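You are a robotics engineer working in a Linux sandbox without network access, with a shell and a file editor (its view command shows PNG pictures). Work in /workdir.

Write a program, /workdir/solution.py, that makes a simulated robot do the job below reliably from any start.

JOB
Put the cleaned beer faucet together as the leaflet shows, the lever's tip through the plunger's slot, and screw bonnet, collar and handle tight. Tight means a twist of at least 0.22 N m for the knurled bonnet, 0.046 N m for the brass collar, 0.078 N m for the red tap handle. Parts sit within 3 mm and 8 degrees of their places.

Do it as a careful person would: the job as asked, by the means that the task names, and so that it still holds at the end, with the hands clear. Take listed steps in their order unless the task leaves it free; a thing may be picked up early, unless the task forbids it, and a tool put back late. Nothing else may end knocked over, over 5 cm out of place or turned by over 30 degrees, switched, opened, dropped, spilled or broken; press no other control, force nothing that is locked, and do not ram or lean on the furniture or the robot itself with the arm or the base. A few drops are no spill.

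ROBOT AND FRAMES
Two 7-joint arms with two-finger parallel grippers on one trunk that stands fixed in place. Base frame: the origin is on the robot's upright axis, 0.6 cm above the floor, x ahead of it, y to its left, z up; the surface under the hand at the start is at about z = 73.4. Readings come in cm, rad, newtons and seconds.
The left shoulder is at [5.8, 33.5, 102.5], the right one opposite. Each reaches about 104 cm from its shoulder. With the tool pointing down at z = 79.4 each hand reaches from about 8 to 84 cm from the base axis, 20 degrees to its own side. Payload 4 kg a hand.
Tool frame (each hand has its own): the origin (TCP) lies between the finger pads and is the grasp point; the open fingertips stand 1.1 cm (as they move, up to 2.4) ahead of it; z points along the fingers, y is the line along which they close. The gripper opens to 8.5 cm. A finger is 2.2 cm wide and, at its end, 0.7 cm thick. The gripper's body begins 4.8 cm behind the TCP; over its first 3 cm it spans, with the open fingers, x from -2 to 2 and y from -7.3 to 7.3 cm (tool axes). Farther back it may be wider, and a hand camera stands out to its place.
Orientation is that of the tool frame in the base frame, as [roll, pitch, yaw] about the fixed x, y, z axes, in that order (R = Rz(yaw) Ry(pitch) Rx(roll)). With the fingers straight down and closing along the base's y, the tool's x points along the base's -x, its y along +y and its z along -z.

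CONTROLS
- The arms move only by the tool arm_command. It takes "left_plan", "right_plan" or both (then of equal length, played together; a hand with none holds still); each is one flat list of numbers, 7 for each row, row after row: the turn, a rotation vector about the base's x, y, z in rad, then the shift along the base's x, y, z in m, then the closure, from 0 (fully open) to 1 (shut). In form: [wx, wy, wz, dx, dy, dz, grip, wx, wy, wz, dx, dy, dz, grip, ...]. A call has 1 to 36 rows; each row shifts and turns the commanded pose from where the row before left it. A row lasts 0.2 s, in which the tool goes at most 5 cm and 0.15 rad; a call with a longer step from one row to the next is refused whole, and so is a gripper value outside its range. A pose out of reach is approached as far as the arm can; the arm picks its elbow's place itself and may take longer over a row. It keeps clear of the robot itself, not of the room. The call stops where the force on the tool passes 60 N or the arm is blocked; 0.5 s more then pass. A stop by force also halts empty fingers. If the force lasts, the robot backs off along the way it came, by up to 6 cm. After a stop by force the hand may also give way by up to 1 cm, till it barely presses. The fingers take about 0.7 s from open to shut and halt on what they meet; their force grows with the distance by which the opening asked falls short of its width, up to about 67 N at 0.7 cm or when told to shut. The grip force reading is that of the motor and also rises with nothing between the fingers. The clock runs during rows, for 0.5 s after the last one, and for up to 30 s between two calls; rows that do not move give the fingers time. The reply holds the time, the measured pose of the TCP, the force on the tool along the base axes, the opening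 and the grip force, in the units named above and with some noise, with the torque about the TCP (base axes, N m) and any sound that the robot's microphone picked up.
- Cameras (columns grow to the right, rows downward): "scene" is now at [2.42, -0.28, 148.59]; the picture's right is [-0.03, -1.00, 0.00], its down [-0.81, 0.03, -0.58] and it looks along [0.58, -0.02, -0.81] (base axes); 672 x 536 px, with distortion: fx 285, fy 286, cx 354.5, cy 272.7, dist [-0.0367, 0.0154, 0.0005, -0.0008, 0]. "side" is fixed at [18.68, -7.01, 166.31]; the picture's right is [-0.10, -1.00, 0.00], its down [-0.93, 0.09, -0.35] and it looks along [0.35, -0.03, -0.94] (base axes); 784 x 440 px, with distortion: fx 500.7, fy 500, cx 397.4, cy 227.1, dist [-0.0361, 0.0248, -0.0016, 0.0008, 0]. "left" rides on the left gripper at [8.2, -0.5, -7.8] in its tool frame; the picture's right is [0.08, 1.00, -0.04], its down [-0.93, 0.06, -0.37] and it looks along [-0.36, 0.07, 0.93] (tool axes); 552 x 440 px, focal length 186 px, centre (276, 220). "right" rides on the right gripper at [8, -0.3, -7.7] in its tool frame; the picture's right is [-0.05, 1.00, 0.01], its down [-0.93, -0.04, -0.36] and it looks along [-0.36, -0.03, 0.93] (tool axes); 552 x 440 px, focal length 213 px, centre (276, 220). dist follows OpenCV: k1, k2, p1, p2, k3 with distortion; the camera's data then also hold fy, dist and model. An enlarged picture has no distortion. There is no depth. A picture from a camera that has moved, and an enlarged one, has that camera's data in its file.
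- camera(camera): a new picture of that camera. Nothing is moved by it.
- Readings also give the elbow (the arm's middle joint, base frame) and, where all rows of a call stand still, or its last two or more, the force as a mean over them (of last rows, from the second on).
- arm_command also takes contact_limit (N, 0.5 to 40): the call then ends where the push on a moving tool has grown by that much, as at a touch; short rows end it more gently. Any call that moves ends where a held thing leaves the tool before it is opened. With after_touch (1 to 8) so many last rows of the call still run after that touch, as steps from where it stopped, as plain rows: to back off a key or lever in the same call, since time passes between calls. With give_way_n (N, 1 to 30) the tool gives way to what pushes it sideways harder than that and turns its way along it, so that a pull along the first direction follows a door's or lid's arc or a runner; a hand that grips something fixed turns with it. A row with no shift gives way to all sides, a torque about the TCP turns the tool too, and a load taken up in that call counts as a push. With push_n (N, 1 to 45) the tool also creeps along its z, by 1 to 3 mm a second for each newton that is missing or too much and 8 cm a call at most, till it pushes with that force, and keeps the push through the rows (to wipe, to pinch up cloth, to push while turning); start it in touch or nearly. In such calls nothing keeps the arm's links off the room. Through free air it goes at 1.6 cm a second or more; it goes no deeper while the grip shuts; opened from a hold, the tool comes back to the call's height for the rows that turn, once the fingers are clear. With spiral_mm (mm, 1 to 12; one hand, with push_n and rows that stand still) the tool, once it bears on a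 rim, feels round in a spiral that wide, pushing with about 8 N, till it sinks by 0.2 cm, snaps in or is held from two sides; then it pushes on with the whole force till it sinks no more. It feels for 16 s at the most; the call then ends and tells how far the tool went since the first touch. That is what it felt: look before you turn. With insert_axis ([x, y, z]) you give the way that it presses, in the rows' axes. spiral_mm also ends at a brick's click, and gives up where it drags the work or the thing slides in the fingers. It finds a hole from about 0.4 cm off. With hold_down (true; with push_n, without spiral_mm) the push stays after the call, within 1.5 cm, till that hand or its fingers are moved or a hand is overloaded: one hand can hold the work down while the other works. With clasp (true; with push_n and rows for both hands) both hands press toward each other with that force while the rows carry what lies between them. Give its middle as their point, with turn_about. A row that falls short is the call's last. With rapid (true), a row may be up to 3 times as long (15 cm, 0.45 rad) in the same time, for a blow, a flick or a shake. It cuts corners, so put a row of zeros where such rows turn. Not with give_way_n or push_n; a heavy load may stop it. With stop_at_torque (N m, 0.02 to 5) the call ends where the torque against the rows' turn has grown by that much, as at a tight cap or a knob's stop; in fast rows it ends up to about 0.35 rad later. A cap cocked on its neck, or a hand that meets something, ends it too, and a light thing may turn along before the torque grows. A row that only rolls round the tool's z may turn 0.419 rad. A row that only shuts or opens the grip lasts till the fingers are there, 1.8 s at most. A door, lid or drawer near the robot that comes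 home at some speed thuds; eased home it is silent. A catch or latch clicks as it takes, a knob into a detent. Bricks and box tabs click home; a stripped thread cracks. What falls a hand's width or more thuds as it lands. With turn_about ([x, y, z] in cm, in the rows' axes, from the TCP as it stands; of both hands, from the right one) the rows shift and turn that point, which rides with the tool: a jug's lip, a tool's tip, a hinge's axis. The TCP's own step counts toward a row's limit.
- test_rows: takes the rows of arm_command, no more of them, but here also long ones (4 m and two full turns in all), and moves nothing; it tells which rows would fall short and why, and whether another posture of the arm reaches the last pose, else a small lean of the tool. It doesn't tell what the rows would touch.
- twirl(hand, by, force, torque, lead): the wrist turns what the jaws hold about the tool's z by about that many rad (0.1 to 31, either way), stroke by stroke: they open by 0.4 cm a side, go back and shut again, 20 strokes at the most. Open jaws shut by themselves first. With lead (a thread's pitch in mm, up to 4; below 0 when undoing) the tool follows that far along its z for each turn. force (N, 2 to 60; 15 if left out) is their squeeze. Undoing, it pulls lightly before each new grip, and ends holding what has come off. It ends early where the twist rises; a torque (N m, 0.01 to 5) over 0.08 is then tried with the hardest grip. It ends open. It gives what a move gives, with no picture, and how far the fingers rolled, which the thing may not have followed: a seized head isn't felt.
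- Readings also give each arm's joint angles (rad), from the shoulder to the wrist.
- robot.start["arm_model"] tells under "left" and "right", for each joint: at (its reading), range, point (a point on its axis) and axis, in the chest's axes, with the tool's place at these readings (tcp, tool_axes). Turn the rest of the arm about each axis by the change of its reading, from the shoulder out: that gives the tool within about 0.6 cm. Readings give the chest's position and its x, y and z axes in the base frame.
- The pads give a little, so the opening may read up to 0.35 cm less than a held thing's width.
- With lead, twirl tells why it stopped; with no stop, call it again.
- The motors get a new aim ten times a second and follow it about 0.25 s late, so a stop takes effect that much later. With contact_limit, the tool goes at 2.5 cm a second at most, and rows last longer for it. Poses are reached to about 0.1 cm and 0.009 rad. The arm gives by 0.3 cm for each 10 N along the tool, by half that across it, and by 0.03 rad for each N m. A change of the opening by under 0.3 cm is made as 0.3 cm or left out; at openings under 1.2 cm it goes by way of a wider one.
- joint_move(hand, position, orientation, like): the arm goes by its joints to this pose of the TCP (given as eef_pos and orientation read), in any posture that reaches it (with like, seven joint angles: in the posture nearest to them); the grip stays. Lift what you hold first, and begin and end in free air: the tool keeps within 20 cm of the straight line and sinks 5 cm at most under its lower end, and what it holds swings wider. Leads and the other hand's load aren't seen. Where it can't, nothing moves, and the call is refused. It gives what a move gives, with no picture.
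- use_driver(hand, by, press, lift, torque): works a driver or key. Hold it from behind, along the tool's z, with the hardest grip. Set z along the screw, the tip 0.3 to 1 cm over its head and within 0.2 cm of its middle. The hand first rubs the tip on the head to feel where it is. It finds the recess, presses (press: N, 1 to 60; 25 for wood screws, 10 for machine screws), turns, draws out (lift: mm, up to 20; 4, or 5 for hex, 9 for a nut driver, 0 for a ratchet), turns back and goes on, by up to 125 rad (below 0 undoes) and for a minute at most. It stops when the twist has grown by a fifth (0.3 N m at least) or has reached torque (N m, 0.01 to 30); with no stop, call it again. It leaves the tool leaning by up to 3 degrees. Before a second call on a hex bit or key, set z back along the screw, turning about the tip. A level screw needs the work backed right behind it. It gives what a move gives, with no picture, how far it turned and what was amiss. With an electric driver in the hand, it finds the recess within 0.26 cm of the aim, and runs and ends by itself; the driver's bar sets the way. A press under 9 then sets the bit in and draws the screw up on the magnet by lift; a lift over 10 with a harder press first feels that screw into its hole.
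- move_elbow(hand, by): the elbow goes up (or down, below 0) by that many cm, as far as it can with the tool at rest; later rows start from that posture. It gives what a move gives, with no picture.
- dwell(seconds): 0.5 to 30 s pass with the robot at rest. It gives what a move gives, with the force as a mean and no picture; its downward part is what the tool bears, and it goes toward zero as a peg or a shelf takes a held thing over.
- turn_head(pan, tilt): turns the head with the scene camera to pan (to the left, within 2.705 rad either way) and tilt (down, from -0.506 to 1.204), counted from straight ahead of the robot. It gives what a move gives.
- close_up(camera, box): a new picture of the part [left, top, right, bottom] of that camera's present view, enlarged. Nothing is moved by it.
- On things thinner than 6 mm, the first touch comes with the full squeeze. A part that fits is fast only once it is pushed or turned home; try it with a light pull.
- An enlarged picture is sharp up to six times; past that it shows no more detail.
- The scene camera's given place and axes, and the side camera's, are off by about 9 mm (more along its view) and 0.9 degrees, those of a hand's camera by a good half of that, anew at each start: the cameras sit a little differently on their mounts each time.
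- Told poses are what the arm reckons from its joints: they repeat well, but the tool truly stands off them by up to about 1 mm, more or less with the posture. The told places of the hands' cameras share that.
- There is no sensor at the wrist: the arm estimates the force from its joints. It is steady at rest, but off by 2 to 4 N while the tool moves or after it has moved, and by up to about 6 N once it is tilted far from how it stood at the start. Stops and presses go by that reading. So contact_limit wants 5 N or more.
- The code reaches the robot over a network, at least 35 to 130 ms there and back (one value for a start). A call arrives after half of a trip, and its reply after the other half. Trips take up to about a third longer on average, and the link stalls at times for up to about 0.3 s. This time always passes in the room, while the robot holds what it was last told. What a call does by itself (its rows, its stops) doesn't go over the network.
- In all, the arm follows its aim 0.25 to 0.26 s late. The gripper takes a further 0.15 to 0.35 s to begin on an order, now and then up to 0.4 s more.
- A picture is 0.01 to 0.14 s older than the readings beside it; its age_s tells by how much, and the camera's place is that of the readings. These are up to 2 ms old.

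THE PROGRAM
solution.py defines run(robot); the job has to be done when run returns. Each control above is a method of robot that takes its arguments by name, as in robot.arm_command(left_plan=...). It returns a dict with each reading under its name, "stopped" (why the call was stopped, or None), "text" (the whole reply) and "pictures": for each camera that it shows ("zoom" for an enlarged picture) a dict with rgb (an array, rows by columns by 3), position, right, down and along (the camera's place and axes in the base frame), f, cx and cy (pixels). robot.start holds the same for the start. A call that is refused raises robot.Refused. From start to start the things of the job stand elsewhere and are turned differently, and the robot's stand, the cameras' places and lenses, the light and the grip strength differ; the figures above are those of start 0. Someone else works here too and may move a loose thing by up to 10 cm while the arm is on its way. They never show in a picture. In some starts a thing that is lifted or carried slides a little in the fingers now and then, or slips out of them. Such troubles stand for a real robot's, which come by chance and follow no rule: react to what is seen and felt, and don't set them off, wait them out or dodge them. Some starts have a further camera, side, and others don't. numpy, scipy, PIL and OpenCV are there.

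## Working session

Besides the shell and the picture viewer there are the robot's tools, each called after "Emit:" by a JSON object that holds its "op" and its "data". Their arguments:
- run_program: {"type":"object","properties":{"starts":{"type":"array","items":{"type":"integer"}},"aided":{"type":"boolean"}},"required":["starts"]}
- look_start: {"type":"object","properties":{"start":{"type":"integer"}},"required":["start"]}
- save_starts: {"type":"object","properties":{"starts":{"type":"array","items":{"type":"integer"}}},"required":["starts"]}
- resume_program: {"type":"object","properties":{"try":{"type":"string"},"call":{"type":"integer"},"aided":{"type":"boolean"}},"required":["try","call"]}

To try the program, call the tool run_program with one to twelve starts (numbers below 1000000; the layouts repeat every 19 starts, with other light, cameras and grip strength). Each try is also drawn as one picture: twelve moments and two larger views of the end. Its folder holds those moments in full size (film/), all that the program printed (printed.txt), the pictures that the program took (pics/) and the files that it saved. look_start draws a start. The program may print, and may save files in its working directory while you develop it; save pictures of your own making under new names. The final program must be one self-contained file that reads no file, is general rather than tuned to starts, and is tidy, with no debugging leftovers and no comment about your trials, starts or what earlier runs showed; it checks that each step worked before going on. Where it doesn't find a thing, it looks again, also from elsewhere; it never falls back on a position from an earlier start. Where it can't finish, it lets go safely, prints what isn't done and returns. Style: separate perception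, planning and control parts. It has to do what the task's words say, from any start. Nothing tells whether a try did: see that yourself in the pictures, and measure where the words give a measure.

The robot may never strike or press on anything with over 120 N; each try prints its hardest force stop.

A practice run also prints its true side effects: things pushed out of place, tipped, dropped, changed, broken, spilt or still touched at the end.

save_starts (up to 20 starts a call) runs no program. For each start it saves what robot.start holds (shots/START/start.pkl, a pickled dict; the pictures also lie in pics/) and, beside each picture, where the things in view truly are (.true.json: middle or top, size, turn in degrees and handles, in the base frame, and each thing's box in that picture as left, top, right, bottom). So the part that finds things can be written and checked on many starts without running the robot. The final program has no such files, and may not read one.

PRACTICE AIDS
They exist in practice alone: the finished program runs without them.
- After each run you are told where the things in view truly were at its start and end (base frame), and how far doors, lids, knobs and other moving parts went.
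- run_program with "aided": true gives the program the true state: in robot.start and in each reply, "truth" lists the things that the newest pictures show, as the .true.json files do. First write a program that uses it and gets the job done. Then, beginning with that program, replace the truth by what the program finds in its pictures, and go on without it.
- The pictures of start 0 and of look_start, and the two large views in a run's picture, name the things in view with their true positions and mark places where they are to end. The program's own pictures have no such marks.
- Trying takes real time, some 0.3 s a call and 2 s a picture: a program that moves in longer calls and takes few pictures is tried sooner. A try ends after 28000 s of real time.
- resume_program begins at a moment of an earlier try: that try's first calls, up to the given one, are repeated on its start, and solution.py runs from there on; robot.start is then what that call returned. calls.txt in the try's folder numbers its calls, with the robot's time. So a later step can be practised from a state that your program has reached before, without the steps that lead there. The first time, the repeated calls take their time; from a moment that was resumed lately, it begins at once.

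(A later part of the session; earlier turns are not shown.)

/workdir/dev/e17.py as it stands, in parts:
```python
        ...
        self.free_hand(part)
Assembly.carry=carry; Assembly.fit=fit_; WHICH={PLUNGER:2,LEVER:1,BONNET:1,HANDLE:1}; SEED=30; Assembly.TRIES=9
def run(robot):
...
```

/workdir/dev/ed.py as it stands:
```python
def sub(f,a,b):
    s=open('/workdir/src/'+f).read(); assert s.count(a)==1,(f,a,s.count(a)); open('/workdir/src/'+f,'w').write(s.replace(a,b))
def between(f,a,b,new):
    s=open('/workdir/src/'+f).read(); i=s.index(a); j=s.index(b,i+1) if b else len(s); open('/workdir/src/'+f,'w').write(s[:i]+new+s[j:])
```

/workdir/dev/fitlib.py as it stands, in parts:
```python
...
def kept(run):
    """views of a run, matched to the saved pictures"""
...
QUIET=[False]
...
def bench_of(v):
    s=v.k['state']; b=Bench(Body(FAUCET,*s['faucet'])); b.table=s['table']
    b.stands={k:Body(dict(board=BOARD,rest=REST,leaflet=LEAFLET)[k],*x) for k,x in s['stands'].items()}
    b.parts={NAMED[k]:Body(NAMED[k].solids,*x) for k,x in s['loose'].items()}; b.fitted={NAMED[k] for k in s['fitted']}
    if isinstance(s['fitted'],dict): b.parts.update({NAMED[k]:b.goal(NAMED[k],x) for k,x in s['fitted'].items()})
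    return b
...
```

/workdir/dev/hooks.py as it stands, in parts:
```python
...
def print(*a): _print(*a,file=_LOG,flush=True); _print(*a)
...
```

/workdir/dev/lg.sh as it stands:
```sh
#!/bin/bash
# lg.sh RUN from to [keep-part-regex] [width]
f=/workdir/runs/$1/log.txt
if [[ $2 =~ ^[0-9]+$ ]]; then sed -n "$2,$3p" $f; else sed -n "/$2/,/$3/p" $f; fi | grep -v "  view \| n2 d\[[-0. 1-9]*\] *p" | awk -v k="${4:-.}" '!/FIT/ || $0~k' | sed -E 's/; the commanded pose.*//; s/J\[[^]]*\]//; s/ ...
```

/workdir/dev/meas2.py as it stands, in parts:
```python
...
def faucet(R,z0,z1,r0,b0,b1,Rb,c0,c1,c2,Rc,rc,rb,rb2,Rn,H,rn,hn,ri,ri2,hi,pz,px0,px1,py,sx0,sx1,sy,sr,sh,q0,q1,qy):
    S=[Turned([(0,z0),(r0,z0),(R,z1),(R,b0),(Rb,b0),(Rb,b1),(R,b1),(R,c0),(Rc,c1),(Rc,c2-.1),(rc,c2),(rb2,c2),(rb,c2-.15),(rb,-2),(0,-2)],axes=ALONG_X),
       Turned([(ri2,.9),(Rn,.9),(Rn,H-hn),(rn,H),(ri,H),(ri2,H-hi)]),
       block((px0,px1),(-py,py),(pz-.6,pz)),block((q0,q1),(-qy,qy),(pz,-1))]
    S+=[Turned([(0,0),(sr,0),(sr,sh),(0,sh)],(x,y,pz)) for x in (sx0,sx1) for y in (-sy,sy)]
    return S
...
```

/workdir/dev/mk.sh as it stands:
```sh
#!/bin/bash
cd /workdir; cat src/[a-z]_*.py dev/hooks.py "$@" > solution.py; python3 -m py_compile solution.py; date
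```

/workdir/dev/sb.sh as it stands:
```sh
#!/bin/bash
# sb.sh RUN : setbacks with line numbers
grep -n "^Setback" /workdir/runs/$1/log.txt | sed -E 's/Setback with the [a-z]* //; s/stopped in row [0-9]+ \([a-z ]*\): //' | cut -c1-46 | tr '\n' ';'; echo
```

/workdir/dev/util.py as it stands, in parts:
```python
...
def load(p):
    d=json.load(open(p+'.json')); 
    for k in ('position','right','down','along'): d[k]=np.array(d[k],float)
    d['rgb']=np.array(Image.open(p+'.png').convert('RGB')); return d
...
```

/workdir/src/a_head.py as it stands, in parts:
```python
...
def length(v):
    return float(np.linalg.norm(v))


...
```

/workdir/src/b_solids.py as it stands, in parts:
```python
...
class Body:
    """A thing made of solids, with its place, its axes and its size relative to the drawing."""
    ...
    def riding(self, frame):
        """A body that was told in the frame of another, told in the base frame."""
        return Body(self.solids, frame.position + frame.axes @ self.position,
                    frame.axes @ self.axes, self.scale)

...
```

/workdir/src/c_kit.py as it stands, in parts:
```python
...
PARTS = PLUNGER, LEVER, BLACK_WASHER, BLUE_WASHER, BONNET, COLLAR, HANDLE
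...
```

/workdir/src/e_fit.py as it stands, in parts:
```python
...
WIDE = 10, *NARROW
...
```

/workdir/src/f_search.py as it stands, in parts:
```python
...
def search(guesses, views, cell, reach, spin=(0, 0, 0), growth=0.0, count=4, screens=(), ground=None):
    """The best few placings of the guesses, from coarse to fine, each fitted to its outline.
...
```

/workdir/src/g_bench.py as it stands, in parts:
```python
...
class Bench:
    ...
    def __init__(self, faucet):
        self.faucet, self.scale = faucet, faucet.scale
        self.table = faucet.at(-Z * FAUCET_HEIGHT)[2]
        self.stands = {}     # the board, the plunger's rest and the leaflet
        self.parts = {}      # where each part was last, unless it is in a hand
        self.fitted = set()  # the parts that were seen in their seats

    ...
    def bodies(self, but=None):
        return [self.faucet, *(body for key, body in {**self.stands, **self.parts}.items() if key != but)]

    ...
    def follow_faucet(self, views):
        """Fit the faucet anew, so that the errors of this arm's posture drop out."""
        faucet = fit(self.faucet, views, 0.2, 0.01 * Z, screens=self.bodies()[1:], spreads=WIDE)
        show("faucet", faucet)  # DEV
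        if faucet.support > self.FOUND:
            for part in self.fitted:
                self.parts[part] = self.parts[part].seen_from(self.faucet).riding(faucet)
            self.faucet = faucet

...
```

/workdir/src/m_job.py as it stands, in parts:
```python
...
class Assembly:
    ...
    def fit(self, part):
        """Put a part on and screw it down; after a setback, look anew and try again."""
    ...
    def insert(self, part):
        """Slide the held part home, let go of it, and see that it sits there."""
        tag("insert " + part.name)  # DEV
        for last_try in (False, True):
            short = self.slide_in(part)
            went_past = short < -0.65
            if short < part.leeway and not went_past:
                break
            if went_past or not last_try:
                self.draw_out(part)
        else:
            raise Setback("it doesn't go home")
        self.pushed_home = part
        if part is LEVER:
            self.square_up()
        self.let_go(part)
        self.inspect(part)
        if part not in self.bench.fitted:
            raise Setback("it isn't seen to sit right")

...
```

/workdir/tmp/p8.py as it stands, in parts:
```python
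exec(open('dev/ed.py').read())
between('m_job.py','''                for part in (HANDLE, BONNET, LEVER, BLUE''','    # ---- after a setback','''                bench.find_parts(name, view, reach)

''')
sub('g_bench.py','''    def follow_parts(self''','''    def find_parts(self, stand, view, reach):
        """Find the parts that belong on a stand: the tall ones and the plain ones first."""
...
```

```bash
cd /workdir && sed -n 1,96p src/e_fit.py; cat > dev/t24.py <<'E'
import sys,re,glob,collections,pickle,numpy as np
A=collections.defaultdict(list);B=collections.defaultdict(list);S=[]
for pat in sys.argv[1:]:
  for d in sorted(glob.glob(f'/workdir/runs/{pat}*')):
    try: K=pickle.load(open(d+'/kept.pkl','rb'))
    except Exception: continue
    if not K[-1]['tag'].startswith('tighten red'): continue
    T=K[-1]['truth']; s=(T['red tap handle']['size'][2]+T['ball lever']['size'][2]+T['valve plunger']['size'][0])/(8.05+6.38+6.3)
    z=np.mean([T['ball lever']['centre'][2]-2.68*s,T['knurled bonnet']['centre'][2]-2.47*s,T['brass collar']['centre'][2]-4.37*s,T['black ball washer']['centre'][2]-2.64*s]); zs=[]
    for l in open(d+'/log.txt'):
        if l.startswith('## '): tag=l[3:].rsplit(' cpu',1)[0]
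        if 'FIT faucet' in l:
            zs.append(float(re.search(r'\[([^]]*)\]',l)[1].split()[2])-z); A[tag].append(zs[-1]); B[tag].append(np.median(zs)); se=float(re.search(r' s([\d.]+) sup',l)[1])
    S.append(se-s)
for k in A: print(k[:18],len(A[k]),np.percentile(A[k],[0,10,50,90,100]).round(2),np.percentile(B[k],[0,10,50,90,100]).round(2))
print('scale',np.percentile(S,[0,10,50,90,100]).round(3))
E
python3 dev/t24.py 031 032 033 037 043
```

```text
NARROW = 6, 4, 2.5, 1.5, 1.5  # how many pixels off an edge may be, from round to round
WIDE = 10, *NARROW


def adjust(sightings, count, spreads, play, screens=()):
    """Lay outlines on the pictures' edges.

    `sightings(state)` lists (body, view, camera error) for a state of `count` numbers that
    are each expected to lie within about one of zero. Each view may be off by `play` cm.
    Gives the best state and the share of the outlines that then lies on edges.
    """
    first = sightings(np.zeros(count))
    state = np.zeros(count + 2 * len(first))

    def placed(state):
        slips = play * state[count:].reshape(-1, 2)
        return [(body.moved(view.told_axes[:, :2] @ slip), view.mounted(error))
                for (body, view, error), slip in zip(sightings(state[:count]), slips)]

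    for spread in spreads:
        traces = [Trace(body, view, int(2 * spread + 2), screens) for body, view in placed(state)]
        offsets, trust = np.hstack([trace.nearest_edges(spread) for trace in traces])
        if len(offsets) < 12:
            return state[:count], 0.0
        slopes = np.column_stack([
            np.concatenate([trace.travel(*pair) for trace, pair in zip(traces, placed(state + nudge))])
            for nudge in 1e-3 * np.eye(len(state))]) / 1e-3
        step = np.zeros(len(state))
        for width in spread * np.array([1, 0.7, 0.5, 0.4, 0.4, 0.4]):
            weights = 0.1 * trust / (1 + ((offsets - slopes @ step) / width) ** 2) ** 2
            weights *= min(1, 4 / spread ** 2)
            normal = slopes.T @ (slopes * weights[:, None]) + np.eye(len(state))
            step = np.linalg.solve(normal, slopes.T @ (weights * offsets) - state)
        state += step
    return state[:count], float(np.mean(trust * (abs(offsets - slopes @ step) < 1.3)))


def fit(body, views, shift=0.3, spin=0.0, growth=0.0, screens=(), spreads=NARROW, play=0.02):
    """The body moved onto its outline in the views, by about the given shift, spin and growth."""
    def moved(state):
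        return body.moved(state[:3] * shift, state[3:6] * spin, state[6] * growth)

    state, support = adjust(lambda state: [(moved(state), view, view.mount.error) for view in views],
                            7, spreads, play, screens)
    found = moved(state)
    found.support = support
    return found


def weigh_anew(candidates, view, known):
    """Count only those edges for a candidate that the known bodies neither hide nor account for."""
    def places_and_bearings(trace):
        x, y = trace.normals.T
        return np.c_[trace.pixels / radius, x * x - y * y, 2 * x * y]

    radius = max(3.5, 0.13 / view.pixel_size(candidates[0].middle)) if candidates else 1
    accounted = KDTree(np.vstack([places_and_bearings(Trace(body, view, 1, known, gap=3)) for body in known]))
    for body in candidates:
        trace = Trace(body, view, 5, known)
        offsets, trust = trace.nearest_edges(1.5)
        own = accounted.query(places_and_bearings(trace))[0] > 1
        whole = len(body.outline(view.eye, trace.spacing)[0])
        body.support = float(trust[own & (abs(offsets) < 1.5)].sum() / max(own.sum(), whole / 2))


def calibrate(mount, pad_views):
    """Find how a hand camera sits from its pictures of the pads, given as (opening, view)."""
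    def sightings(state):
        return [(Body([pad], Y * side * 0.02 * wider), view, mount.error + state[:6] * Mount.SPREAD)
                for (opening, view), wider in zip(pad_views, state[6:])
                for pad, side in zip(pads(opening), (-1, 1))]

    pad_views = [(opening, view.from_tool()) for opening, view in pad_views]
    for _, view in pad_views:
        view.hand = None
    offsets = grid(0.08, (1.6, 1.6, 2.0))
    scores = sum(match(Body(pads(opening), np.zeros(3)), offsets, view, 0.08) for opening, view in pad_views)
    mount.error[:3] -= offsets[scores.argmax()] @ pad_views[0][1].told_axes
    state, support = adjust(sightings, 6 + len(pad_views), (6, 4, 3, 2, 1.5, 1.5), 0.002)
    mount.error += state[:6] * Mount.SPREAD
    return support


def register(view, seen, known):
    """Correct a camera's mount so that a body it has seen lies where it is known to be."""
    def sightings(state):
        return [(known, view, view.mount.error + 1.6 * state * Mount.SPREAD)]

    eye, axes = view.pose()
    miss = known.position - eye - (seen.position - eye) * known.scale / seen.scale
    swing = 0.6 * np.cross(known.position - eye, miss) / length(known.position - eye) ** 2
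    view.mount.error += np.r_[(miss - np.cross(swing, known.position - eye)) @ axes, swing @ axes]
    state, _ = adjust(sightings, 6, NARROW, 0.002)
    view.mount.error += 1.6 * state * Mount.SPREAD


faucet 36 [-0.    0.02  0.07  0.12  0.17] [-0.    0.02  0.07  0.12  0.17]
insert valve plung 78 [-0.11 -0.01  0.06  0.14  0.21] [-0.02  0.01  0.07  0.13  0.17]
insert ball lever 74 [-0.37 -0.08  0.06  0.13  0.19] [-0.11 -0.01  0.07  0.12  0.17]
insert black ball  72 [-0.31 -0.06  0.06  0.13  0.2 ] [-0.29 -0.02  0.07  0.12  0.18]
insert blue fricti 75 [-0.19 -0.06  0.05  0.16  0.24] [-0.24 -0.02  0.06  0.12  0.18]
insert knurled bon 72 [-0.24 -0.05  0.09  0.17  0.27] [-0.22 -0.03  0.06  0.12  0.17]
tighten knurled bo 136 [-0.27 -0.07  0.04  0.16  0.35] [-0.24 -0.03  0.06  0.12  0.15]
insert brass colla 72 [-0.29 -0.11  0.06  0.21  0.32] [-0.19 -0.04  0.05  0.12  0.16]
tighten brass coll 138 [-0.32 -0.13  0.04  0.15  0.33] [-0.19 -0.04  0.05  0.12  0.16]
insert red tap han 89 [-0.29 -0.19  0.05  0.19  0.3 ] [-0.22 -0.08  0.05  0.12  0.15]
tighten red tap ha 142 [-0.44 -0.17  0.03  0.19  0.3 ] [-0.24 -0.07  0.05  0.13  0.15]
recover red tap ha 6 [-0.14 -0.13 -0.11 -0.07 -0.07] [-0.09 -0.09 -0.08 -0.06 -0.06]
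recover blue frict 2 [-0.1  -0.09 -0.05  0.    0.01] [-0.02 -0.02 -0.01 -0.01 -0.01]
recover ball lever 4 [-0.02  0.01  0.08  0.11  0.12] [0.01 0.04 0.09 0.1  0.1 ]
scale [-0.014 -0.004  0.002  0.006  0.012]
```

```bash
cd /workdir && cat dev/fitlib.py | head -50; cat dev/t10.py
```

```text
import sys,pickle; sys.path.insert(0,'/workdir/dev')
import glob
for _f in sorted(glob.glob('/workdir/src/[a-z]_*.py')): exec(compile(open(_f).read(),_f,'exec'))
from util import montage, load
np.set_printoptions(precision=3, suppress=True, linewidth=200)
def overlay(view,bodies,screens=(),k=1,gap=4.0,crop=None):
    im=cv2.resize(view.rgb,None,fx=k,fy=k,interpolation=cv2.INTER_CUBIC)
    allp=[]
    for b in bodies:
        t=Trace(b,view,4,[x for x in list(bodies)+list(screens) if x is not b],gap)
        if not len(t.local): continue
        o,w=t.nearest_edges(2)
        for p,oo,ww in zip(t.pixels,o,w):
            q=(p+.5)*k-.5; allp.append(q)
            im[int(round(q[1])),int(round(q[0]))]=(0,255,0) if abs(oo)<1.2 and ww>.2 else (255,0,255)
            if k>1: cv2.circle(im,(int(round(q[0]*16)),int(round(q[1]*16))),12,(0,255,0) if abs(oo)<1.2 and ww>.2 else (255,0,255),-1,cv2.LINE_AA,4)
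    if crop and allp:
        allp=np.array(allp); a=np.maximum(allp.min(0)-crop,0).astype(int); b=(allp.max(0)+crop).astype(int); im=im[a[1]:b[1],a[0]:b[0]]
    return im
def genfit(make,x0,sig,spreads=(8,5,3,2,1.5,1.5),verbose=True):
    """make(x)-> list of (body,view,error,screens). Slow generic fit, shape may depend on x."""
    from scipy.spatial import cKDTree
    x=np.array(x0,float); sig=np.array(sig,float)
    for sp in spreads:
        items=make(x); tr=[]
        for b,v,e,sc in items:
            v.mount.error=e; t=Trace(b,v,int(2*sp+2),sc); tr.append((t,)+t.nearest_edges(sp))
        J=[]
        for i in range(len(x)):
            h=sig[i]*1e-3; x2=x.copy(); x2[i]+=h; col=[]
            for (b,v,e,sc),(t,o,w),(b0,_,e0,_) in zip(make(x2),tr,items):
                loc=t.local
                if b.solids is not b0.solids and len(loc):
                    v.mount.error=e0
                    if not hasattr(t,'idx'):
                        t.eye=b0.local(v.eye); t.sp=5*v.pixel_size(b0.position)
                        t.raw=[s.origin+s.edges((t.eye-s.origin)@s.axes,t.sp)[0]@s.axes.T for s in b0.solids if s.drawn]
                        t.idx=cKDTree(np.vstack(t.raw)).query(loc)[1]
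                    raw=[]
                    for s,s0,r0 in zip([s for s in b.solids if s.drawn],[s for s in b0.solids if s.drawn],t.raw):
                        same=np.array_equal(s.origin,s0.origin) and (np.array_equal(s.profile,s0.profile) if hasattr(s,'profile') else np.array_equal(s.corners,s0.corners))
                        r=r0 if same else s.origin+s.edges((t.eye-s.origin)@s.axes,t.sp)[0]@s.axes.T
                        raw.append(r if r.shape==r0.shape and np.abs(r-r0).max(initial=0)<50*h else r0)
                    loc=np.vstack(raw)[t.idx]
                col.append(((v.project(b.at(loc),e)-t.pixels)*t.normals).sum(1)/1e-3)
            J.append(np.concatenate(col))
        J=np.array(J).T; o=np.concatenate([a[1] for a in tr]); w=np.concatenate([a[2] for a in tr])
        d=np.zeros(len(x)); z=(x-x0)/sig
        for it in range(8):
            r=o-J@d; ww=w/(1+(r/(sp*.4))**2)**2*.1
# review: along and support for the part that is there, and support for the next one, which isn't
exec(open('/workdir/dev/fitlib.py').read())
QUIET[0]=True; S=[]
_l=Bench._likeliest
def lk(self,part,c,view):
    _l(self,part,c,view); a=best_of(c); S[:]=a.support,self.along(part,a); return None
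Bench._likeliest=lk
import collections; T=collections.defaultdict(list)
for r in [d.split('/')[-1] for p in sys.argv[2:] for d in sorted(glob.glob(f'/workdir/runs/{p}*'))]:
    V=kept(r)
    for i,part in enumerate(PARTS):
        vs=[v for v in V if v.tag in ('insert '+part.name,) and not v.k['state']['held']]
        for v in vs if sys.argv[1] in part.name else ():
            b=bench_of(v); b.review(part,v,True); T[part.name,'there'].append(list(S))
        if vs and i<6 and sys.argv[1] in PARTS[i+1].name:
            v=vs[-1]; b=bench_of(v); nxt=PARTS[i+1]; b.parts[part]=b.goal(part,part.seat); b.fitted.add(part); b.parts[nxt]=b.goal(nxt,nxt.seat); b.review(nxt,v,False); T[nxt.name,'absent'].append(list(S))
for k in sorted(T):
    a=np.array(T[k]); print(k,len(a),'sup',np.percentile(a[:,0],[0,10,50,100]).round(2),'along',np.percentile(a[:,1],[0,10,50,90,100]).round(2))
```

```bash
cd /workdir && sed -n 51,120p dev/fitlib.py | grep -A14 "^def kept" ; cat > dev/t25.py <<'E'
# follow_faucet with the height anchored
exec(open('/workdir/dev/fitlib.py').read())
QUIET[0]=True
import collections; T=collections.defaultdict(list)
for r in [d.split('/')[-1] for p in sys.argv[1:] for d in sorted(glob.glob(f'/workdir/runs/{p}*'))]:
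    V=kept(r); first=bench_of([v for v in V if v.tag=='stock'][0]).faucet
    for name in ('valve plunger','ball lever','brass collar','red tap handle'):
        vs=[v for v in V if v.tag=='insert '+name and v.k['state']['held']][:2]; b=bench_of(vs[0]); part={p.name:p for p in PARTS}[name]
        h=vs[0].k['state']['held']
        for v in vs: v.load=Body(part.solids,np.array(h[0]),np.array(h[1]),h[2]).riding(v.hand)
        groups=[('ins '+name[-6:],vs,b)]+[('tig '+name[-6:],[v],bench_of(v)) for v in [v for v in V if v.tag=='tighten '+name][:2]]
        for key,views,b in groups:
            for sz in (0.2,0.03,0.012):
                f=fit(first,views,(0.2,0.2,sz),0.01*Z,screens=b.bodies()[1:],spreads=WIDE); d=f.position-first.position
                T[key,sz].append((d[2],length(d[:2]),f.support))
    del V
for k in sorted(T):
    a=np.array(T[k]); print(k,len(a),'dz',np.percentile(a[:,0],[0,10,50,90,100]).round(2),'dxy',np.percentile(a[:,1],[50,90,100]).round(2),'sup',np.percentile(a[:,2],[0,50]).round(2))
E
OMP_NUM_THREADS=1 python3 dev/t25.py 037 043
```

```text
def kept(run):
    """views of a run, matched to the saved pictures"""
    import json
    d=glob.glob(f'/workdir/runs/{run}')[0]; K=pickle.load(open(d+'/kept.pkl','rb'))
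    files=sorted(glob.glob(d+'/pics/*.png'),key=lambda f:int(f.split('/')[-1].split('_')[0]))
    meta=[json.load(open(f[:-4]+'.json')) for f in files]; out=[]; used=set()
    for i,k in enumerate(K):
        v=LazyView(); v.k=k; v.tag=k['tag']; v.side=k['side']; v.width=k['w']; v.number=i; v.truth=k['truth']; out.append(v)
        for j,(f,m) in enumerate(zip(files,meta)):
            if j not in used and m['f']==k['pic']['f'] and m['cx']==k['pic']['cx'] and m['cy']==k['pic']['cy'] and np.allclose(m['position'],k['pic']['position']) and m.get('age_s')==k['pic'].get('age_s'):
                used.add(j); v.file=f; break
    return out
QUIET=[False]
def note(*a):
    if not QUIET[0]: print('   ',*a)
('ins  lever', 0.012) 14 dz [-0.01 -0.   -0.    0.    0.  ] dxy [0.03 0.08 0.09] sup [0.46 0.64]
('ins  lever', 0.03) 14 dz [-0.04 -0.02 -0.    0.01  0.01] dxy [0.03 0.07 0.08] sup [0.49 0.64]
('ins  lever', 0.2) 14 dz [-0.15 -0.11 -0.04  0.04  0.1 ] dxy [0.03 0.08 0.09] sup [0.51 0.65]
('ins collar', 0.012) 14 dz [-0. -0.  0.  0.  0.] dxy [0.03 0.08 0.09] sup [0.46 0.63]
('ins collar', 0.03) 14 dz [-0.   -0.    0.    0.01  0.01] dxy [0.03 0.08 0.09] sup [0.47 0.63]
('ins collar', 0.2) 14 dz [-0.24 -0.14  0.02  0.12  0.21] dxy [0.05 0.09 0.11] sup [0.47 0.68]
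('ins handle', 0.012) 14 dz [-0. -0. -0.  0.  0.] dxy [0.04 0.06 0.06] sup [0.48 0.65]
('ins handle', 0.03) 14 dz [-0.01 -0.   -0.    0.    0.01] dxy [0.04 0.06 0.06] sup [0.47 0.65]
('ins handle', 0.2) 14 dz [-0.24 -0.18  0.    0.08  0.13] dxy [0.05 0.07 0.1 ] sup [0.51 0.67]
('ins lunger', 0.012) 14 dz [-0. -0.  0.  0.  0.] dxy [0.04 0.07 0.08] sup [0.63 0.7 ]
('ins lunger', 0.03) 14 dz [-0.02 -0.01  0.    0.01  0.03] dxy [0.04 0.07 0.09] sup [0.62 0.7 ]
('ins lunger', 0.2) 14 dz [-0.05 -0.05 -0.01  0.04  0.1 ] dxy [0.04 0.07 0.1 ] sup [0.6  0.71]
('tig collar', 0.012) 28 dz [-0. -0.  0.  0.  0.] dxy [0.04 0.08 0.12] sup [0.56 0.71]
('tig collar', 0.03) 28 dz [-0.01 -0.    0.    0.    0.01] dxy [0.04 0.08 0.12] sup [0.56 0.71]
('tig collar', 0.2) 28 dz [-0.12 -0.09 -0.    0.09  0.11] dxy [0.05 0.09 0.14] sup [0.56 0.72]
('tig handle', 0.012) 28 dz [-0. -0. -0.  0.  0.] dxy [0.05 0.09 0.16] sup [0.51 0.7 ]
('tig handle', 0.03) 28 dz [-0.01 -0.   -0.    0.    0.01] dxy [0.05 0.09 0.16] sup [0.51 0.69]
('tig handle', 0.2) 28 dz [-0.17 -0.11 -0.    0.13  0.18] dxy [0.05 0.1  0.18] sup [0.54 0.69]
```

```bash
cd /workdir && python3 - <<'E'
exec(open('dev/ed.py').read())
sub('g_bench.py',"        self.faucet, self.scale = faucet, faucet.scale\n","        self.faucet, self.as_measured, self.scale = faucet, faucet, faucet.scale\n")
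sub('g_bench.py',"faucet = fit(self.faucet, views, 0.2, 0.01 * Z, screens","faucet = fit(self.as_measured, views, (0.2, 0.2, 0.06), 0.01 * Z, screens")
sub('m_job.py','''        """Slide the held part home, let go of it, and see that it sits there."""
''','''        """Slide the held part home, let go of it, and see that it sits there.

        A threaded part that twice stops only just short has met its thread early.
        """
''')
sub('m_job.py',"            if short < part.leeway and not went_past:","            if short < part.leeway + (0.15 if last_try and part.torque else 0) and not went_past:")
E
sed -i 's/WHICH={PLUNGER:2,LEVER:1,BONNET:1,HANDLE:1}/WHICH={PLUNGER:2,LEVER:1}/' dev/e17.py; dev/mk.sh dev/e17.py
```

```text
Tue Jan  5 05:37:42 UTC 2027
```

Emit:
{"op": "run_program", "data": {"starts": [130,137,141,143,144,145,146], "aided": true}}

```text
start 130: the program ran to its end; ended at 1115 s after 326 calls; force stops 0; side effects: none; picture: runs/044_start130/film.png
truly, at the start (base frame, cm): valve plunger middle [63.1, -37.9, 76.9], turned -98.0 degrees; ball lever middle [73.1, -3.3, 78.4], turned 7.0 degrees; black ball washer middle [67.9, -3.4, 76.5], turned -69.0 degrees; blue friction washer middle [66.3, 1.6, 76.4], turned -52.0 degrees; knurled bonnet middle [63.3, 6.9, 76.4], turned 166.0 degrees; brass collar middle [70.1, 3.8, 75.8], turned -73.0 degrees; red tap handle middle [70.3, 9.8, 79.3], turned -43.0 degrees; plunger rest middle [63.2, -37.0, 75.6], turned -98.0 degrees; faucet leaflet middle [81.3, -36.0, 86.8], turned -101.0 degrees; white spacer middle [33.6, -62.2, 76.4], turned -145.0 degrees
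truly, at the end (base frame, cm): valve plunger middle [59.2, -24.1, 82.1], turned -104.0 degrees; ball lever middle [52.8, -29.0, 75.2], turned 177.0 degrees; black ball washer middle [67.9, -3.4, 76.5], turned -69.0 degrees; blue friction washer middle [66.3, 1.6, 76.4], turned -52.0 degrees; knurled bonnet middle [63.3, 6.9, 76.4], turned 166.0 degrees; brass collar middle [70.1, 3.8, 75.8], turned -73.0 degrees; red tap handle middle [70.3, 9.8, 79.3], turned -43.0 degrees; scrap tray middle [49.7, -68.2, 75.9], turned -163.0 degrees; white spacer middle [33.6, -62.2, 76.4], turned -145.0 degrees; black rod grip middle [50.6, -84.4, 78.5], turned -104.0 degrees; white spacer middle [34.8, -73.3, 76.4], turned -104.0 degrees; rubber bumper middle [40.9, -82.0, 75.3], turned -104.0 degrees; rubber bumper middle [33.1, -80.1, 75.3], turned -104.0 degrees; plunger rest middle [62.8, -37.0, 75.6], turned -96.0 degrees; faucet leaflet middle [81.3, -36.0, 86.8], turned -101.0 degrees
plunger: /T /T /it can't be put on as it is held.
lever: /T /it has to be taken anew from above /moved /moved /the right hand fell short of its g /the right hand fell short of its g /the right hand fell short of its g /the right hand fell short of its g /the right hand fell short of its g FAILED
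Stopped: the ball lever didn't go on in 
The hands couldn't be taken away: the right hand fell short of its goal.

start 137: the program ran to its end; ended at 3231 s after 752 calls; force stops 0; side effects: none; picture: runs/044_start137/film.png
truly, at the start (base frame, cm): valve plunger middle [69.9, -23.8, 77.2], turned -65.0 degrees; ball lever middle [70.4, 10.3, 79.1], turned -99.0 degrees; black ball washer middle [64.4, 11.3, 76.8], turned 113.0 degrees; blue friction washer middle [65.4, 16.9, 76.7], turned 84.0 degrees; knurled bonnet middle [64.9, 23.1, 76.7], turned -153.0 degrees; brass collar middle [71.5, 14.3, 76.0], turned -95.0 degrees; red tap handle middle [71.9, 23.6, 79.8], turned 175.0 degrees; plunger rest middle [69.4, -22.9, 75.8], turned -65.0 degrees; white spacer middle [51.3, -44.8, 76.4], turned -83.0 degrees
truly, at the end (base frame, cm): valve plunger middle [61.9, -2.7, 82.9], turned -94.0 degrees; ball lever middle [61.9, -1.2, 86.5], turned -3.0 degrees; black ball washer middle [64.4, 11.3, 76.8], turned 113.0 degrees; blue friction washer middle [65.4, 16.9, 76.7], turned 84.0 degrees; knurled bonnet middle [64.9, 23.1, 76.7], turned -153.0 degrees; brass collar middle [71.5, 14.3, 76.0], turned -95.0 degrees; red tap handle middle [71.9, 23.6, 79.8], turned 175.0 degrees; rubber bumper middle [45.1, -62.9, 75.6], turned -95.0 degrees; white spacer middle [50.9, -55.1, 76.4], turned -85.0 degrees; rubber bumper middle [53.0, -63.6, 75.6], turned -95.0 degrees; white spacer middle [51.3, -44.8, 76.4], turned -83.0 degrees; black rod grip middle [63.0, -64.4, 78.2], turned -95.0 degrees; scrap tray middle [62.7, -46.2, 75.9], turned -67.0 degrees; red player middle [42.0, -89.1, 75.6], turned -95.0 degrees; red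 player middle [50.0, -89.7, 75.6], turned -95.0 degrees
plunger: /T /it doesn't keep still. /it can't be put on as it is held. /LOST /it can't be put on as it is held. /T
lever: /T /LOST /it isn't seen to sit right. /moved /there is no way to take the ball l /there is no way to take the ball l /moved /there is no way to take the ball l /there is no way to take the ball l FAILED
Stopped: the ball lever didn't go on in

start 141: the program ran to its end; ended at 1206 s after 367 calls; force stops 0; side effects: none; picture: runs/044_start141/film.png
truly, at the start (base frame, cm): valve plunger middle [77.9, -14.0, 76.3], turned -100.0 degrees; ball lever middle [61.5, 29.1, 78.2], turned -60.0 degrees; black ball washer middle [54.6, 27.4, 75.9], turned -101.0 degrees; blue friction washer middle [54.0, 33.3, 75.8], turned 127.0 degrees; knurled bonnet middle [52.9, 40.3, 75.8], turned -177.0 degrees; brass collar middle [60.2, 34.9, 75.1], turned 128.0 degrees; red tap handle middle [57.5, 38.3, 78.9], turned 166.0 degrees; drying board middle [56.8, 33.6, 75.2], turned -81.0 degrees
truly, at the end (base frame, cm): valve plunger middle [66.1, 9.8, 81.9], turned -84.0 degrees; ball lever middle [65.9, 11.4, 84.8], turned -80.0 degrees; black ball washer middle [54.6, 27.4, 75.9], turned -101.0 degrees; blue friction washer middle [54.0, 33.3, 75.8], turned 127.0 degrees; knurled bonnet middle [52.9, 40.3, 75.8], turned -178.0 degrees; brass collar middle [60.1, 34.9, 75.1], turned 128.0 degrees; red tap handle middle [57.5, 38.3, 78.9], turned 166.0 degrees; white spacer middle [56.0, -50.9, 75.5], turned -135.0 degrees; rubber bumper middle [60.5, -52.5, 74.7], turned -84.0 degrees; white spacer middle [57.9, -35.7, 75.5], turned -51.0 degrees; rubber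 bumper middle [68.5, -51.7, 74.7], turned -84.0 degrees; drying board middle [56.7, 33.6, 75.2], turned -82.0 degrees; red player middle [62.3, -78.7, 74.8], turned -84.0 degrees; red player middle [70.2, -77.9, 74.8], turned -84.0 degrees
plunger: /T /T
lever: /T /there is no way to take the ball l /it can't be put on as it is held. /LOST /it can't be put on as it is held. /it has to be taken anew from above

start 143: the program ran to its end; ended at 529 s after 203 calls; force stops 0; side effects: none; picture: runs/044_start143/film.png
truly, at the start (base frame, cm): valve plunger middle [55.8, -19.6, 76.4], turned -103.0 degrees; ball lever middle [60.3, 22.6, 78.0], turned -79.0 degrees; black ball washer middle [54.1, 26.6, 76.0], turned -79.0 degrees; blue friction washer middle [55.2, 21.7, 75.9], turned -84.0 degrees; knurled bonnet middle [52.3, 31.9, 75.9], turned 152.0 degrees; brass collar middle [60.6, 25.5, 75.3], turned 105.0 degrees; red tap handle middle [59.6, 32.6, 78.6], turned 99.0 degrees; drying board middle [56.8, 27.2, 75.4], turned -79.0 degrees; plunger rest middle [56.0, -18.7, 75.2], turned -103.0 degrees
truly, at the end (base frame, cm): valve plunger middle [61.0, -2.8, 81.3], turned -92.0 degrees; ball lever middle [61.0, -1.4, 83.9], turned 91.0 degrees; black ball washer middle [54.1, 26.6, 76.0], turned -79.0 degrees; blue friction washer middle [55.2, 21.7, 75.9], turned -84.0 degrees; knurled bonnet middle [52.3, 31.9, 75.9], turned 152.0 degrees; brass collar middle [60.6, 25.5, 75.3], turned 105.0 degrees; red tap handle middle [59.6, 32.6, 78.6], turned 99.0 degrees; white spacer middle [47.5, -57.0, 75.8], turned -92.0 degrees; rubber bumper middle [47.3, -64.0, 74.9], turned -92.0 degrees; white spacer middle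 [45.2, -45.4, 75.8], turned -125.0 degrees; rubber bumper middle [55.3, -64.2, 74.9], turned -92.0 degrees; scrap tray middle [61.8, -54.1, 75.4], turned -129.0 degrees; black rod grip middle [65.3, -64.5, 78.1], turned -92.0 degrees; red player middle [45.6, -90.3, 75.1], turned -92.0 degrees; red player middle [53.6, -90.5, 75.1], turned -92.0 degrees; drying board middle [56.8, 27.2, 75.4], turned -79.0 degrees
plunger: /T /T
lever: /T

start 144: the program ran to its end; ended at 836 s after 282 calls; force stops 0; side effects: none; picture: runs/044_start144/film.png
truly, at the start (base frame, cm): valve plunger middle [55.9, -30.3, 76.9], turned -109.0 degrees; ball lever middle [74.7, 6.2, 78.8], turned -73.0 degrees; black ball washer middle [68.8, 4.4, 76.5], turned 106.0 degrees; blue friction washer middle [67.2, 10.2, 76.4], turned -68.0 degrees; knurled bonnet middle [66.0, 14.3, 76.4], turned 160.0 degrees; brass collar middle [71.7, 12.5, 75.7], turned -123.0 degrees; red tap handle middle [70.9, 19.3, 79.5], turned -166.0 degrees; plunger rest middle [56.2, -29.3, 75.5], turned -109.0 degrees
truly, at the end (base frame, cm): valve plunger middle [64.5, -14.3, 82.6], turned -104.0 degrees; ball lever middle [64.9, -12.6, 85.6], turned -102.0 degrees; black ball washer middle [68.8, 4.4, 76.5], turned 106.0 degrees; blue friction washer middle [67.2, 10.2, 76.4], turned -68.0 degrees; knurled bonnet middle [66.0, 14.3, 76.4], turned 160.0 degrees; brass collar middle [71.7, 12.5, 75.7], turned -123.0 degrees; red tap handle middle [70.9, 19.3, 79.5], turned -166.0 degrees; white spacer middle [36.0, -60.5, 76.2], turned -105.0 degrees; white spacer middle [42.1, -62.7, 76.2], turned -141.0 degrees; rubber bumper middle [37.2, -70.5, 75.2],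 turned -105.0 degrees; rubber bumper middle [45.0, -72.6, 75.2], turned -105.0 degrees; black rod grip middle [54.7, -75.1, 78.3], turned -105.0 degrees; scrap tray middle [61.9, -59.6, 75.7], turned -160.0 degrees; plunger rest middle [55.5, -28.7, 75.5], turned -104.0 degrees
plunger: /T /T /it can't be put on as it is held.
lever: /T /it has to be taken anew from above

start 145: the program ran to its end; ended at 1591 s after 447 calls; force stops 0; side effects: none; picture: runs/044_start145/film.png
truly, at the start (base frame, cm): valve plunger middle [57.9, -26.4, 76.1], turned -80.0 degrees; ball lever middle [64.3, 6.8, 77.7], turned -111.0 degrees; black ball washer middle [59.3, 8.9, 75.7], turned 72.0 degrees; blue friction washer middle [61.1, 13.7, 75.6], turned -100.0 degrees; knurled bonnet middle [62.2, 19.6, 75.6], turned -162.0 degrees; brass collar middle [67.4, 11.8, 75.0], turned 108.0 degrees; red tap handle middle [66.1, 15.1, 78.4], turned 143.0 degrees; plunger rest middle [57.7, -25.5, 74.9], turned -80.0 degrees; drying board middle [63.7, 12.7, 75.0], turned -111.0 degrees
truly, at the end (base frame, cm): valve plunger middle [65.3, -7.4, 81.1], turned -99.0 degrees; ball lever middle [65.6, -5.9, 83.7], turned 81.0 degrees; black ball washer middle [59.3, 8.9, 75.7], turned 72.0 degrees; blue friction washer middle [61.1, 13.7, 75.6], turned -100.0 degrees; knurled bonnet middle [62.2, 19.6, 75.6], turned -162.0 degrees; brass collar middle [67.4, 11.8, 75.0], turned 108.0 degrees; red tap handle middle [66.1, 15.1, 78.4], turned 143.0 degrees; white spacer middle [50.9, -58.3, 75.5], turned -120.0 degrees; rubber bumper middle [43.9, -66.2, 74.7], turned -99.0 degrees; white spacer middle [44.0, -47.0, 75.5], turned -85.0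 degrees; rubber bumper middle [51.8, -67.5, 74.7], turned -99.0 degrees; black rod grip middle [61.6, -69.0, 77.4], turned -99.0 degrees; scrap tray middle [64.8, -48.7, 75.1], turned -45.0 degrees; red player middle [38.7, -92.0, 74.8], turned -99.0 degrees; red player middle [46.6, -93.3, 74.8], turned -99.0 degrees; plunger rest middle [58.1, -27.0, 74.9], turned -94.0 degrees
plunger: /T /it can't be put on as it is held. /T /LOST /it can't be put on as it is held. /LOST
lever: /T /it can't be put on as it is held. /LOST /LOST

start 146: the program ran to its end; ended at 574 s after 196 calls; force stops 0; side effects: none; picture: runs/044_start146/film.png
truly, at the start (base frame, cm): valve plunger middle [59.0, -24.1, 76.1], turned -54.0 degrees; ball lever middle [42.1, 13.1, 77.9], turned -122.0 degrees; black ball washer middle [37.1, 16.3, 75.7], turned -123.0 degrees; blue friction washer middle [40.0, 21.1, 75.6], turned 84.0 degrees; knurled bonnet middle [44.1, 24.6, 75.6], turned -36.0 degrees; brass collar middle [43.1, 15.9, 74.9], turned 163.0 degrees; red tap handle middle [48.1, 22.9, 78.6], turned 113.0 degrees; plunger rest middle [58.4, -23.3, 74.8], turned -54.0 degrees; drying board middle [42.6, 19.5, 75.0], turned -122.0 degrees
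truly, at the end (base frame, cm): valve plunger middle [56.7, -5.9, 81.6], turned -81.0 degrees; ball lever middle [56.5, -4.3, 84.5], turned -79.0 degrees; black ball washer middle [37.1, 16.3, 75.7], turned -123.0 degrees; blue friction washer middle [40.0, 21.1, 75.6], turned 84.0 degrees; knurled bonnet middle [44.1, 24.6, 75.6], turned -36.0 degrees; brass collar middle [43.1, 15.9, 74.9], turned 163.0 degrees; red tap handle middle [48.1, 22.9, 78.6], turned 113.0 degrees; white spacer middle [48.5, -55.1, 75.5], turned -46.0 degrees; white spacer middle [47.8, -63.7, 75.5], turned -125.0 degrees; rubber bumper middle [53.8, -68.4, 74.4], turned -82.0 degrees; rubber bumper middle [61.7, -67.2, 74.4], turned -82.0 degrees; scrap tray middle [63.2, -51.6, 74.9], turned -72.0 degrees; black rod grip middle [71.6, -65.7, 77.1], turned -82.0 degrees
plunger: /T /T
lever: /T /it can't be put on as it is held.
```

```bash
cd /workdir && dev/sb.sh 044_start130; n=$(grep -n "taken anew" runs/044_start130/log.txt | head -1 | cut -d: -f1); dev/lg.sh 044_start130 $((n-4)) $((n+32)) lever 175 | grep -v "^ FIT.*sup0.[0-2]"
```

```text
83:plunger: test release.;155:plunger: test release.;237:plunger: it can't be put on as it is held.;317:lever: test release.;523:lever: it has to be taken anew from above.;588:lever: the ball lever isn't where it was.;737:lever: the ball lever isn't where it was.;743:lever: the right hand fell short of its go;749:lever: the right hand fell short of its go;755:lever: the right hand fell short of its go;761:lever: the right hand fell short of its go;767:lever: the right hand fell short of its go;
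 [724.1] r n22 d[0. 0. -4.] cl8 p[59.32 -23.77 86.49] lean[0.85 -0.19] yaw-4.94 f[-0.6 3.1 1.2] w1.4 g28.1 stopped in row 7 (right hand): CONTACT
 at [0.19 -0.01 2.19]
 [735.6] r n3 d[0. 0. 0.] {'push_n': 8, 'spiral_mm': 3, 'insert_axis': [-0.0, -0.0, -1.0]} p[59.19 -24.21 85.97] lean[0.86 -0.20] yaw-4.94 f[-0.7 1. 8.] w1.4 g28.6 the right t
 at [-0.22 -0.00 1.70]
Setback with the lever: it has to be taken anew from above.
## recover lever cpu 436
 [737.0] r n3 d[0. 0. 0.] p[59.19 -24.21 85.97] lean[0.86 -0.20] yaw-4.94 f[0.5 1. 0.9] w2.36 g0.1 heard: thud
 [738.4] r n4 d[0.02 -0.01 4.2] p[59.23 -24.17 90.2] lean[0.86 -0.20] yaw-4.94 f[0.8 -0.1 0.1] w2.36 g0.0 
 [745.7] r n34 d[0.51 2.4 3.4] p[59.87 -21.67 93.44] lean[0.00 -0.00] yaw-1.59 f[-0.5 0.8 -0.1] w4.08 g0.1 
 TRUE lever ([52.8, -29.0, 75.2], 177.0, 94, [74.2, 76.2])
 [747.8] r n4 d[-6. 0. -0.14] p[53.84 -21.66 93.37] lean[0.00 -0.00] yaw-1.59 f[-0.2 0.3 -0.2] w4.08 g0.0 
 TRUE lever ([52.8, -29.0, 75.2], 177.0, 94, [74.2, 76.2])
 [749.3] r n1 d[0.12 0.15 0.02] p[54.03 -21.52 93.34] lean[0.00 -0.00] yaw-1.59 f[-0.3 1. -0.1] w4.08 g0.0 
 [752.3] r n11 d[-13.84 -36.34 6.55] p[40.17 -57.85 99.84] lean[-0.00 -0.00] yaw-2.19 f[-0.9 1.4 0.2] w4.08 g0.0 
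## stock cpu 438
 FIT lever [66.95 3.80 75.29] z [0. 0. 1.] sup0.33 0.33 0.57 ERR[14.15 32.8 3.26]
```

```bash
cd /workdir && n=$(grep -n "fell short" runs/044_start130/log.txt | head -1 | cut -d: -f1); sed -n "$((n-14)),$((n+8))p" runs/044_start130/log.txt | grep -v "view \|FIT" | sed -E 's/ +/ /g; s/ f\[[^]]*\]//' | cut -c1-250
```

```text
## pick ball lever cpu 714
 plan ball lever seats 5.686896318037499 right [-0.065 0.686 0. -3.047] proper_holds 0.872440481112946
 [1078.6] r n13 d[ 12.25 -5.93 -11.55] p[ 52.23 -63.93 88.46] lean[-0.079 0.67 ] yaw-3.046 w1.88 g0.0 J[-0.3 1.3 0.5 0.4 -0.1 2. 0.7] 
Setback with the ball lever: the ball lever isn't where it was.
## recover ball lever cpu 724
 [1089.3] r n3 d[0. 0. 0.] p[ 52.23 -63.93 88.46] lean[-0.077 0.67 ] yaw-3.046 w1.88 g0.1 
 [1090.4] r n4 d[-0.03 0.05 4.21] p[ 52.31 -63.92 91.43] lean[-0.096 0.645] yaw-3.042 w1.88 g0.1 right hand out of reach, approached as far as the arm can: row 3 (row 3: joint 6 at its end (1 is at the shoulder); short by 1.3 cm and 0.017 rad)
 [1091.2] r n2 d[-0.09 0.04 1.23] p[ 52.1 -63.82 91.81] lean[-0.095 0.647] yaw-3.043 w1.88 g0.0 right hand out of reach, approached as far as the arm can: row 1 (row 1: joint 6 at its end (1 is at the shoulder); short by 0.8 cm and 0.017 rad)
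 [1092.7] r n4 d[ 0.15 -0.11 -3.36] p[ 52.18 -63.94 88.45] lean[-0.077 0.668] yaw-3.034 w1.88 g0.1 
Setback with the ball lever: the right hand fell short of its goal.
## recover ball lever cpu 724
 [1093.8] r n3 d[0. 0. 0.] p[ 52.18 -63.95 88.47] lean[-0.079 0.667] yaw-3.032 w1.88 g0.1 
 [1094.8] r n4 d[-0.08 -0. 4.22] p[ 52.25 -64.03 90.76] lean[-0.09 0.65] yaw-3.028 w1.88 g0.1 right hand out of reach, approached as far as the arm can: row 2 (row 2: joint 6 at its end (1 is at the shoulder); short by 0.5 cm and 0.017 rad)
 [1095.8] r n3 d[-0.07 0.1 1.91] p[ 52.14 -63.95 91.61] lean[-0.097 0.644] yaw-3.031 w1.88 g0.1 right hand out of reach, approached as far as the arm can: row 2 (row 2: joint 6 at its end (1 is at the shoulder); short by 1.0 cm and 0.017 rad)
 [1097.2] r n4 d[ 0.11 0.02 -3.16] p[ 52.21 -63.87 88.49] lean[-0.071 0.67 ] yaw-3.042 w1.88 g0.0 
Setback with the ball lever: the right hand fell short of its goal.
## recover ball lever cpu 724
 [1098.5] r n3 d[0. 0. 0.] p[ 52.22 -63.86 88.51] lean[-0.074 0.67 ] yaw-3.039 w1.88 g0.1 
```

```bash
cd /workdir && dev/lg.sh 044_start130 484 519 "lever|other" 175 | grep -v "^ FIT.*sup0.[1-3]" | tail -22; dev/lg.sh 044_start130 545 590 lever 150 | grep -E "FIT|##|plan" | cut -c1-120
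```

```text
 [695.0] r n4 d[0. 0. 1.2] cl20 p[68.55 -10.34 77.97] lean[0.54 -0.31] yaw-2.09 f[0.6 0.4 -0.3] w1.4 g28.5 
 [696.0] r n2 d[0.02 0.11 0.34] cl20 p[68.54 -10.2 78.3] lean[0.54 -0.31] yaw-2.09 f[-0.7 -0.3 -0.6] w1.4 g28.5 
## insert lever cpu 434
 [702.5] r n29 d[-12.86 -9.9 11.85] p[55.78 -20.08 90.23] lean[-1.00 -0.03] yaw-1.54 f[-2.3 3.7 -0.6] w1.4 g28.5 
 [703.7] r n3 d[4. 0.12 -1.] p[59.77 -20.02 89.14] lean[-1.00 -0.03] yaw-1.53 f[-1.9 2.4 -0.3] w1.4 g28.3 
 FIT held other [0.62 0.02 3.35] z [-0.76 0.00 -0.64] sup0.53 
 FIT held other [1.15 0.01 2.82] z [-0.84 0.00 -0.54] sup0.57 
 TRUE lever ([59.8, -21.9, 89.8], -29.0, 2, [86.6, 93.0])
 FIT lever [59.87 -22.50 86.80] z [0.00 0.13 0.99] sup0.00 ERR[0.08 -0.19 0.14]
 [713.0] r n36 d[-3.7 -2.57 0.98] p[56.11 -22.6 90.19] lean[0.60 -0.16] yaw-4.49 f[0.6 0.7 0.5] w1.4 g28.4 
 [714.9] r n7 d[-0.56 -0.39 0.1] p[55.53 -23.02 90.26] lean[0.85 -0.19] yaw-4.94 f[2.1 0.6 0.] w1.4 g28.0 
 [716.1] r n3 d[3.9 -0.91 -1.] p[59.47 -23.94 89.28] lean[0.85 -0.19] yaw-4.94 f[0. -1. -1.] w1.4 g28.5 
 FIT held other [0.62 0.02 3.36] z [-0.76 0.00 -0.64] sup0.57 
 TRUE lever ([59.9, -22.0, 89.7], 137.0, 8, [86.4, 92.9])
 FIT lever [59.91 -21.81 86.63] z [-0.00 0. 1.] sup0.00 ERR[0.01 0.19 0.1]
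 [718.4] r n2 d[-0.08 -0.06 -1.83] cl12 p[59.4 -23.95 87.45] lean[0.85 -0.19] yaw-4.94 f[0.3 1. 2.1] w1.4 g27.8 
 [724.1] r n22 d[0. 0. -4.] cl8 p[59.32 -23.77 86.49] lean[0.85 -0.19] yaw-4.94 f[-0.6 3.1 1.2] w1.4 g28.1 stopped in row 7 (right hand): CONTACT
 FIT lever [66.95 3.80 75.29] z [0. 0. 1.] sup0.33 0.33 0.57 ERR[14.15 32.8 3.26]
 FIT lever [62.53 1.59 74.50] z [0. 0. 1.] sup0.22 0.22 1.0 ERR[9.73 30.6 2.47]
 FIT lever [62.53 1.59 74.50] z [0. 0. 1.] sup0.21 0.21 1.0 ERR[9.73 30.6 2.47]
 FIT lever [66.95 3.80 75.29] z [0. 0. 1.] sup0.19 0.19 0.57 ERR[14.15 32.8 3.26]
## search lever cpu 483
 FIT lever [60.11 -26.54 75.13] z [0. 0. 1.] sup0.36 0.36 0.96 ERR[7.32 2.45 3.09]
 FIT lever [63.90 -21.31 75.41] z [-0.16 -0.98 -0.07] sup0.23 0.23 1.0 ERR[10.58 4.58 -0.03]
 FIT lever [50.62 -31.34 75.41] z [0.70 0.70 -0.07] sup0.74 0.74 0.86 ERR[0.05 -0.11 -0.03]
 FIT lever [50.62 -31.36 75.38] z [0.69 0.71 -0.06] sup0.64 0.64 0.85 ERR[0.03 -0.1 -0.01]
 FIT lever [50.62 -31.34 75.41] z [0.70 0.70 -0.07] sup0.74 0.74 0.86 ERR[0.05 -0.11 -0.03]
## pick lever cpu 490
 plan lever lying_room 14.62 right [0. 0. 0. -2.35] makeshift_holds 1.38
 FIT lever [50.41 -31.23 75.41] z [0.7 0.71 -0.07] sup0.38 0.38 0.73 ERR[-0.17 0.01 -0.03]
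 FIT lever [50.63 -31.01 76.96] z [0.66 0.67 -0.33] sup0.37 0.37 0.67 ERR[-0.08 0.11 0.7]
 FIT lever [50.51 -31.32 75.41] z [0.68 0.72 -0.07] sup0.44 0.44 0.75 ERR[-0.12 -0.03 -0.03]
 FIT lever [50.53 -31.35 75.41] z [0.67 0.73 -0.07] sup0.41 0.41 0.76 ERR[-0.11 -0.05 -0.04]
 FIT lever [50.54 -31.35 75.41] z [0.68 0.72 -0.07] sup0.37 0.37 0.6 ERR[-0.1 -0.06 -0.03]
 FIT lever [50.55 -31.35 75.47] z [0.68 0.72 -0.09] sup0.33 0.33 0.59 ERR[-0.09 -0.06 -0.01]
## recover lever cpu 503
```

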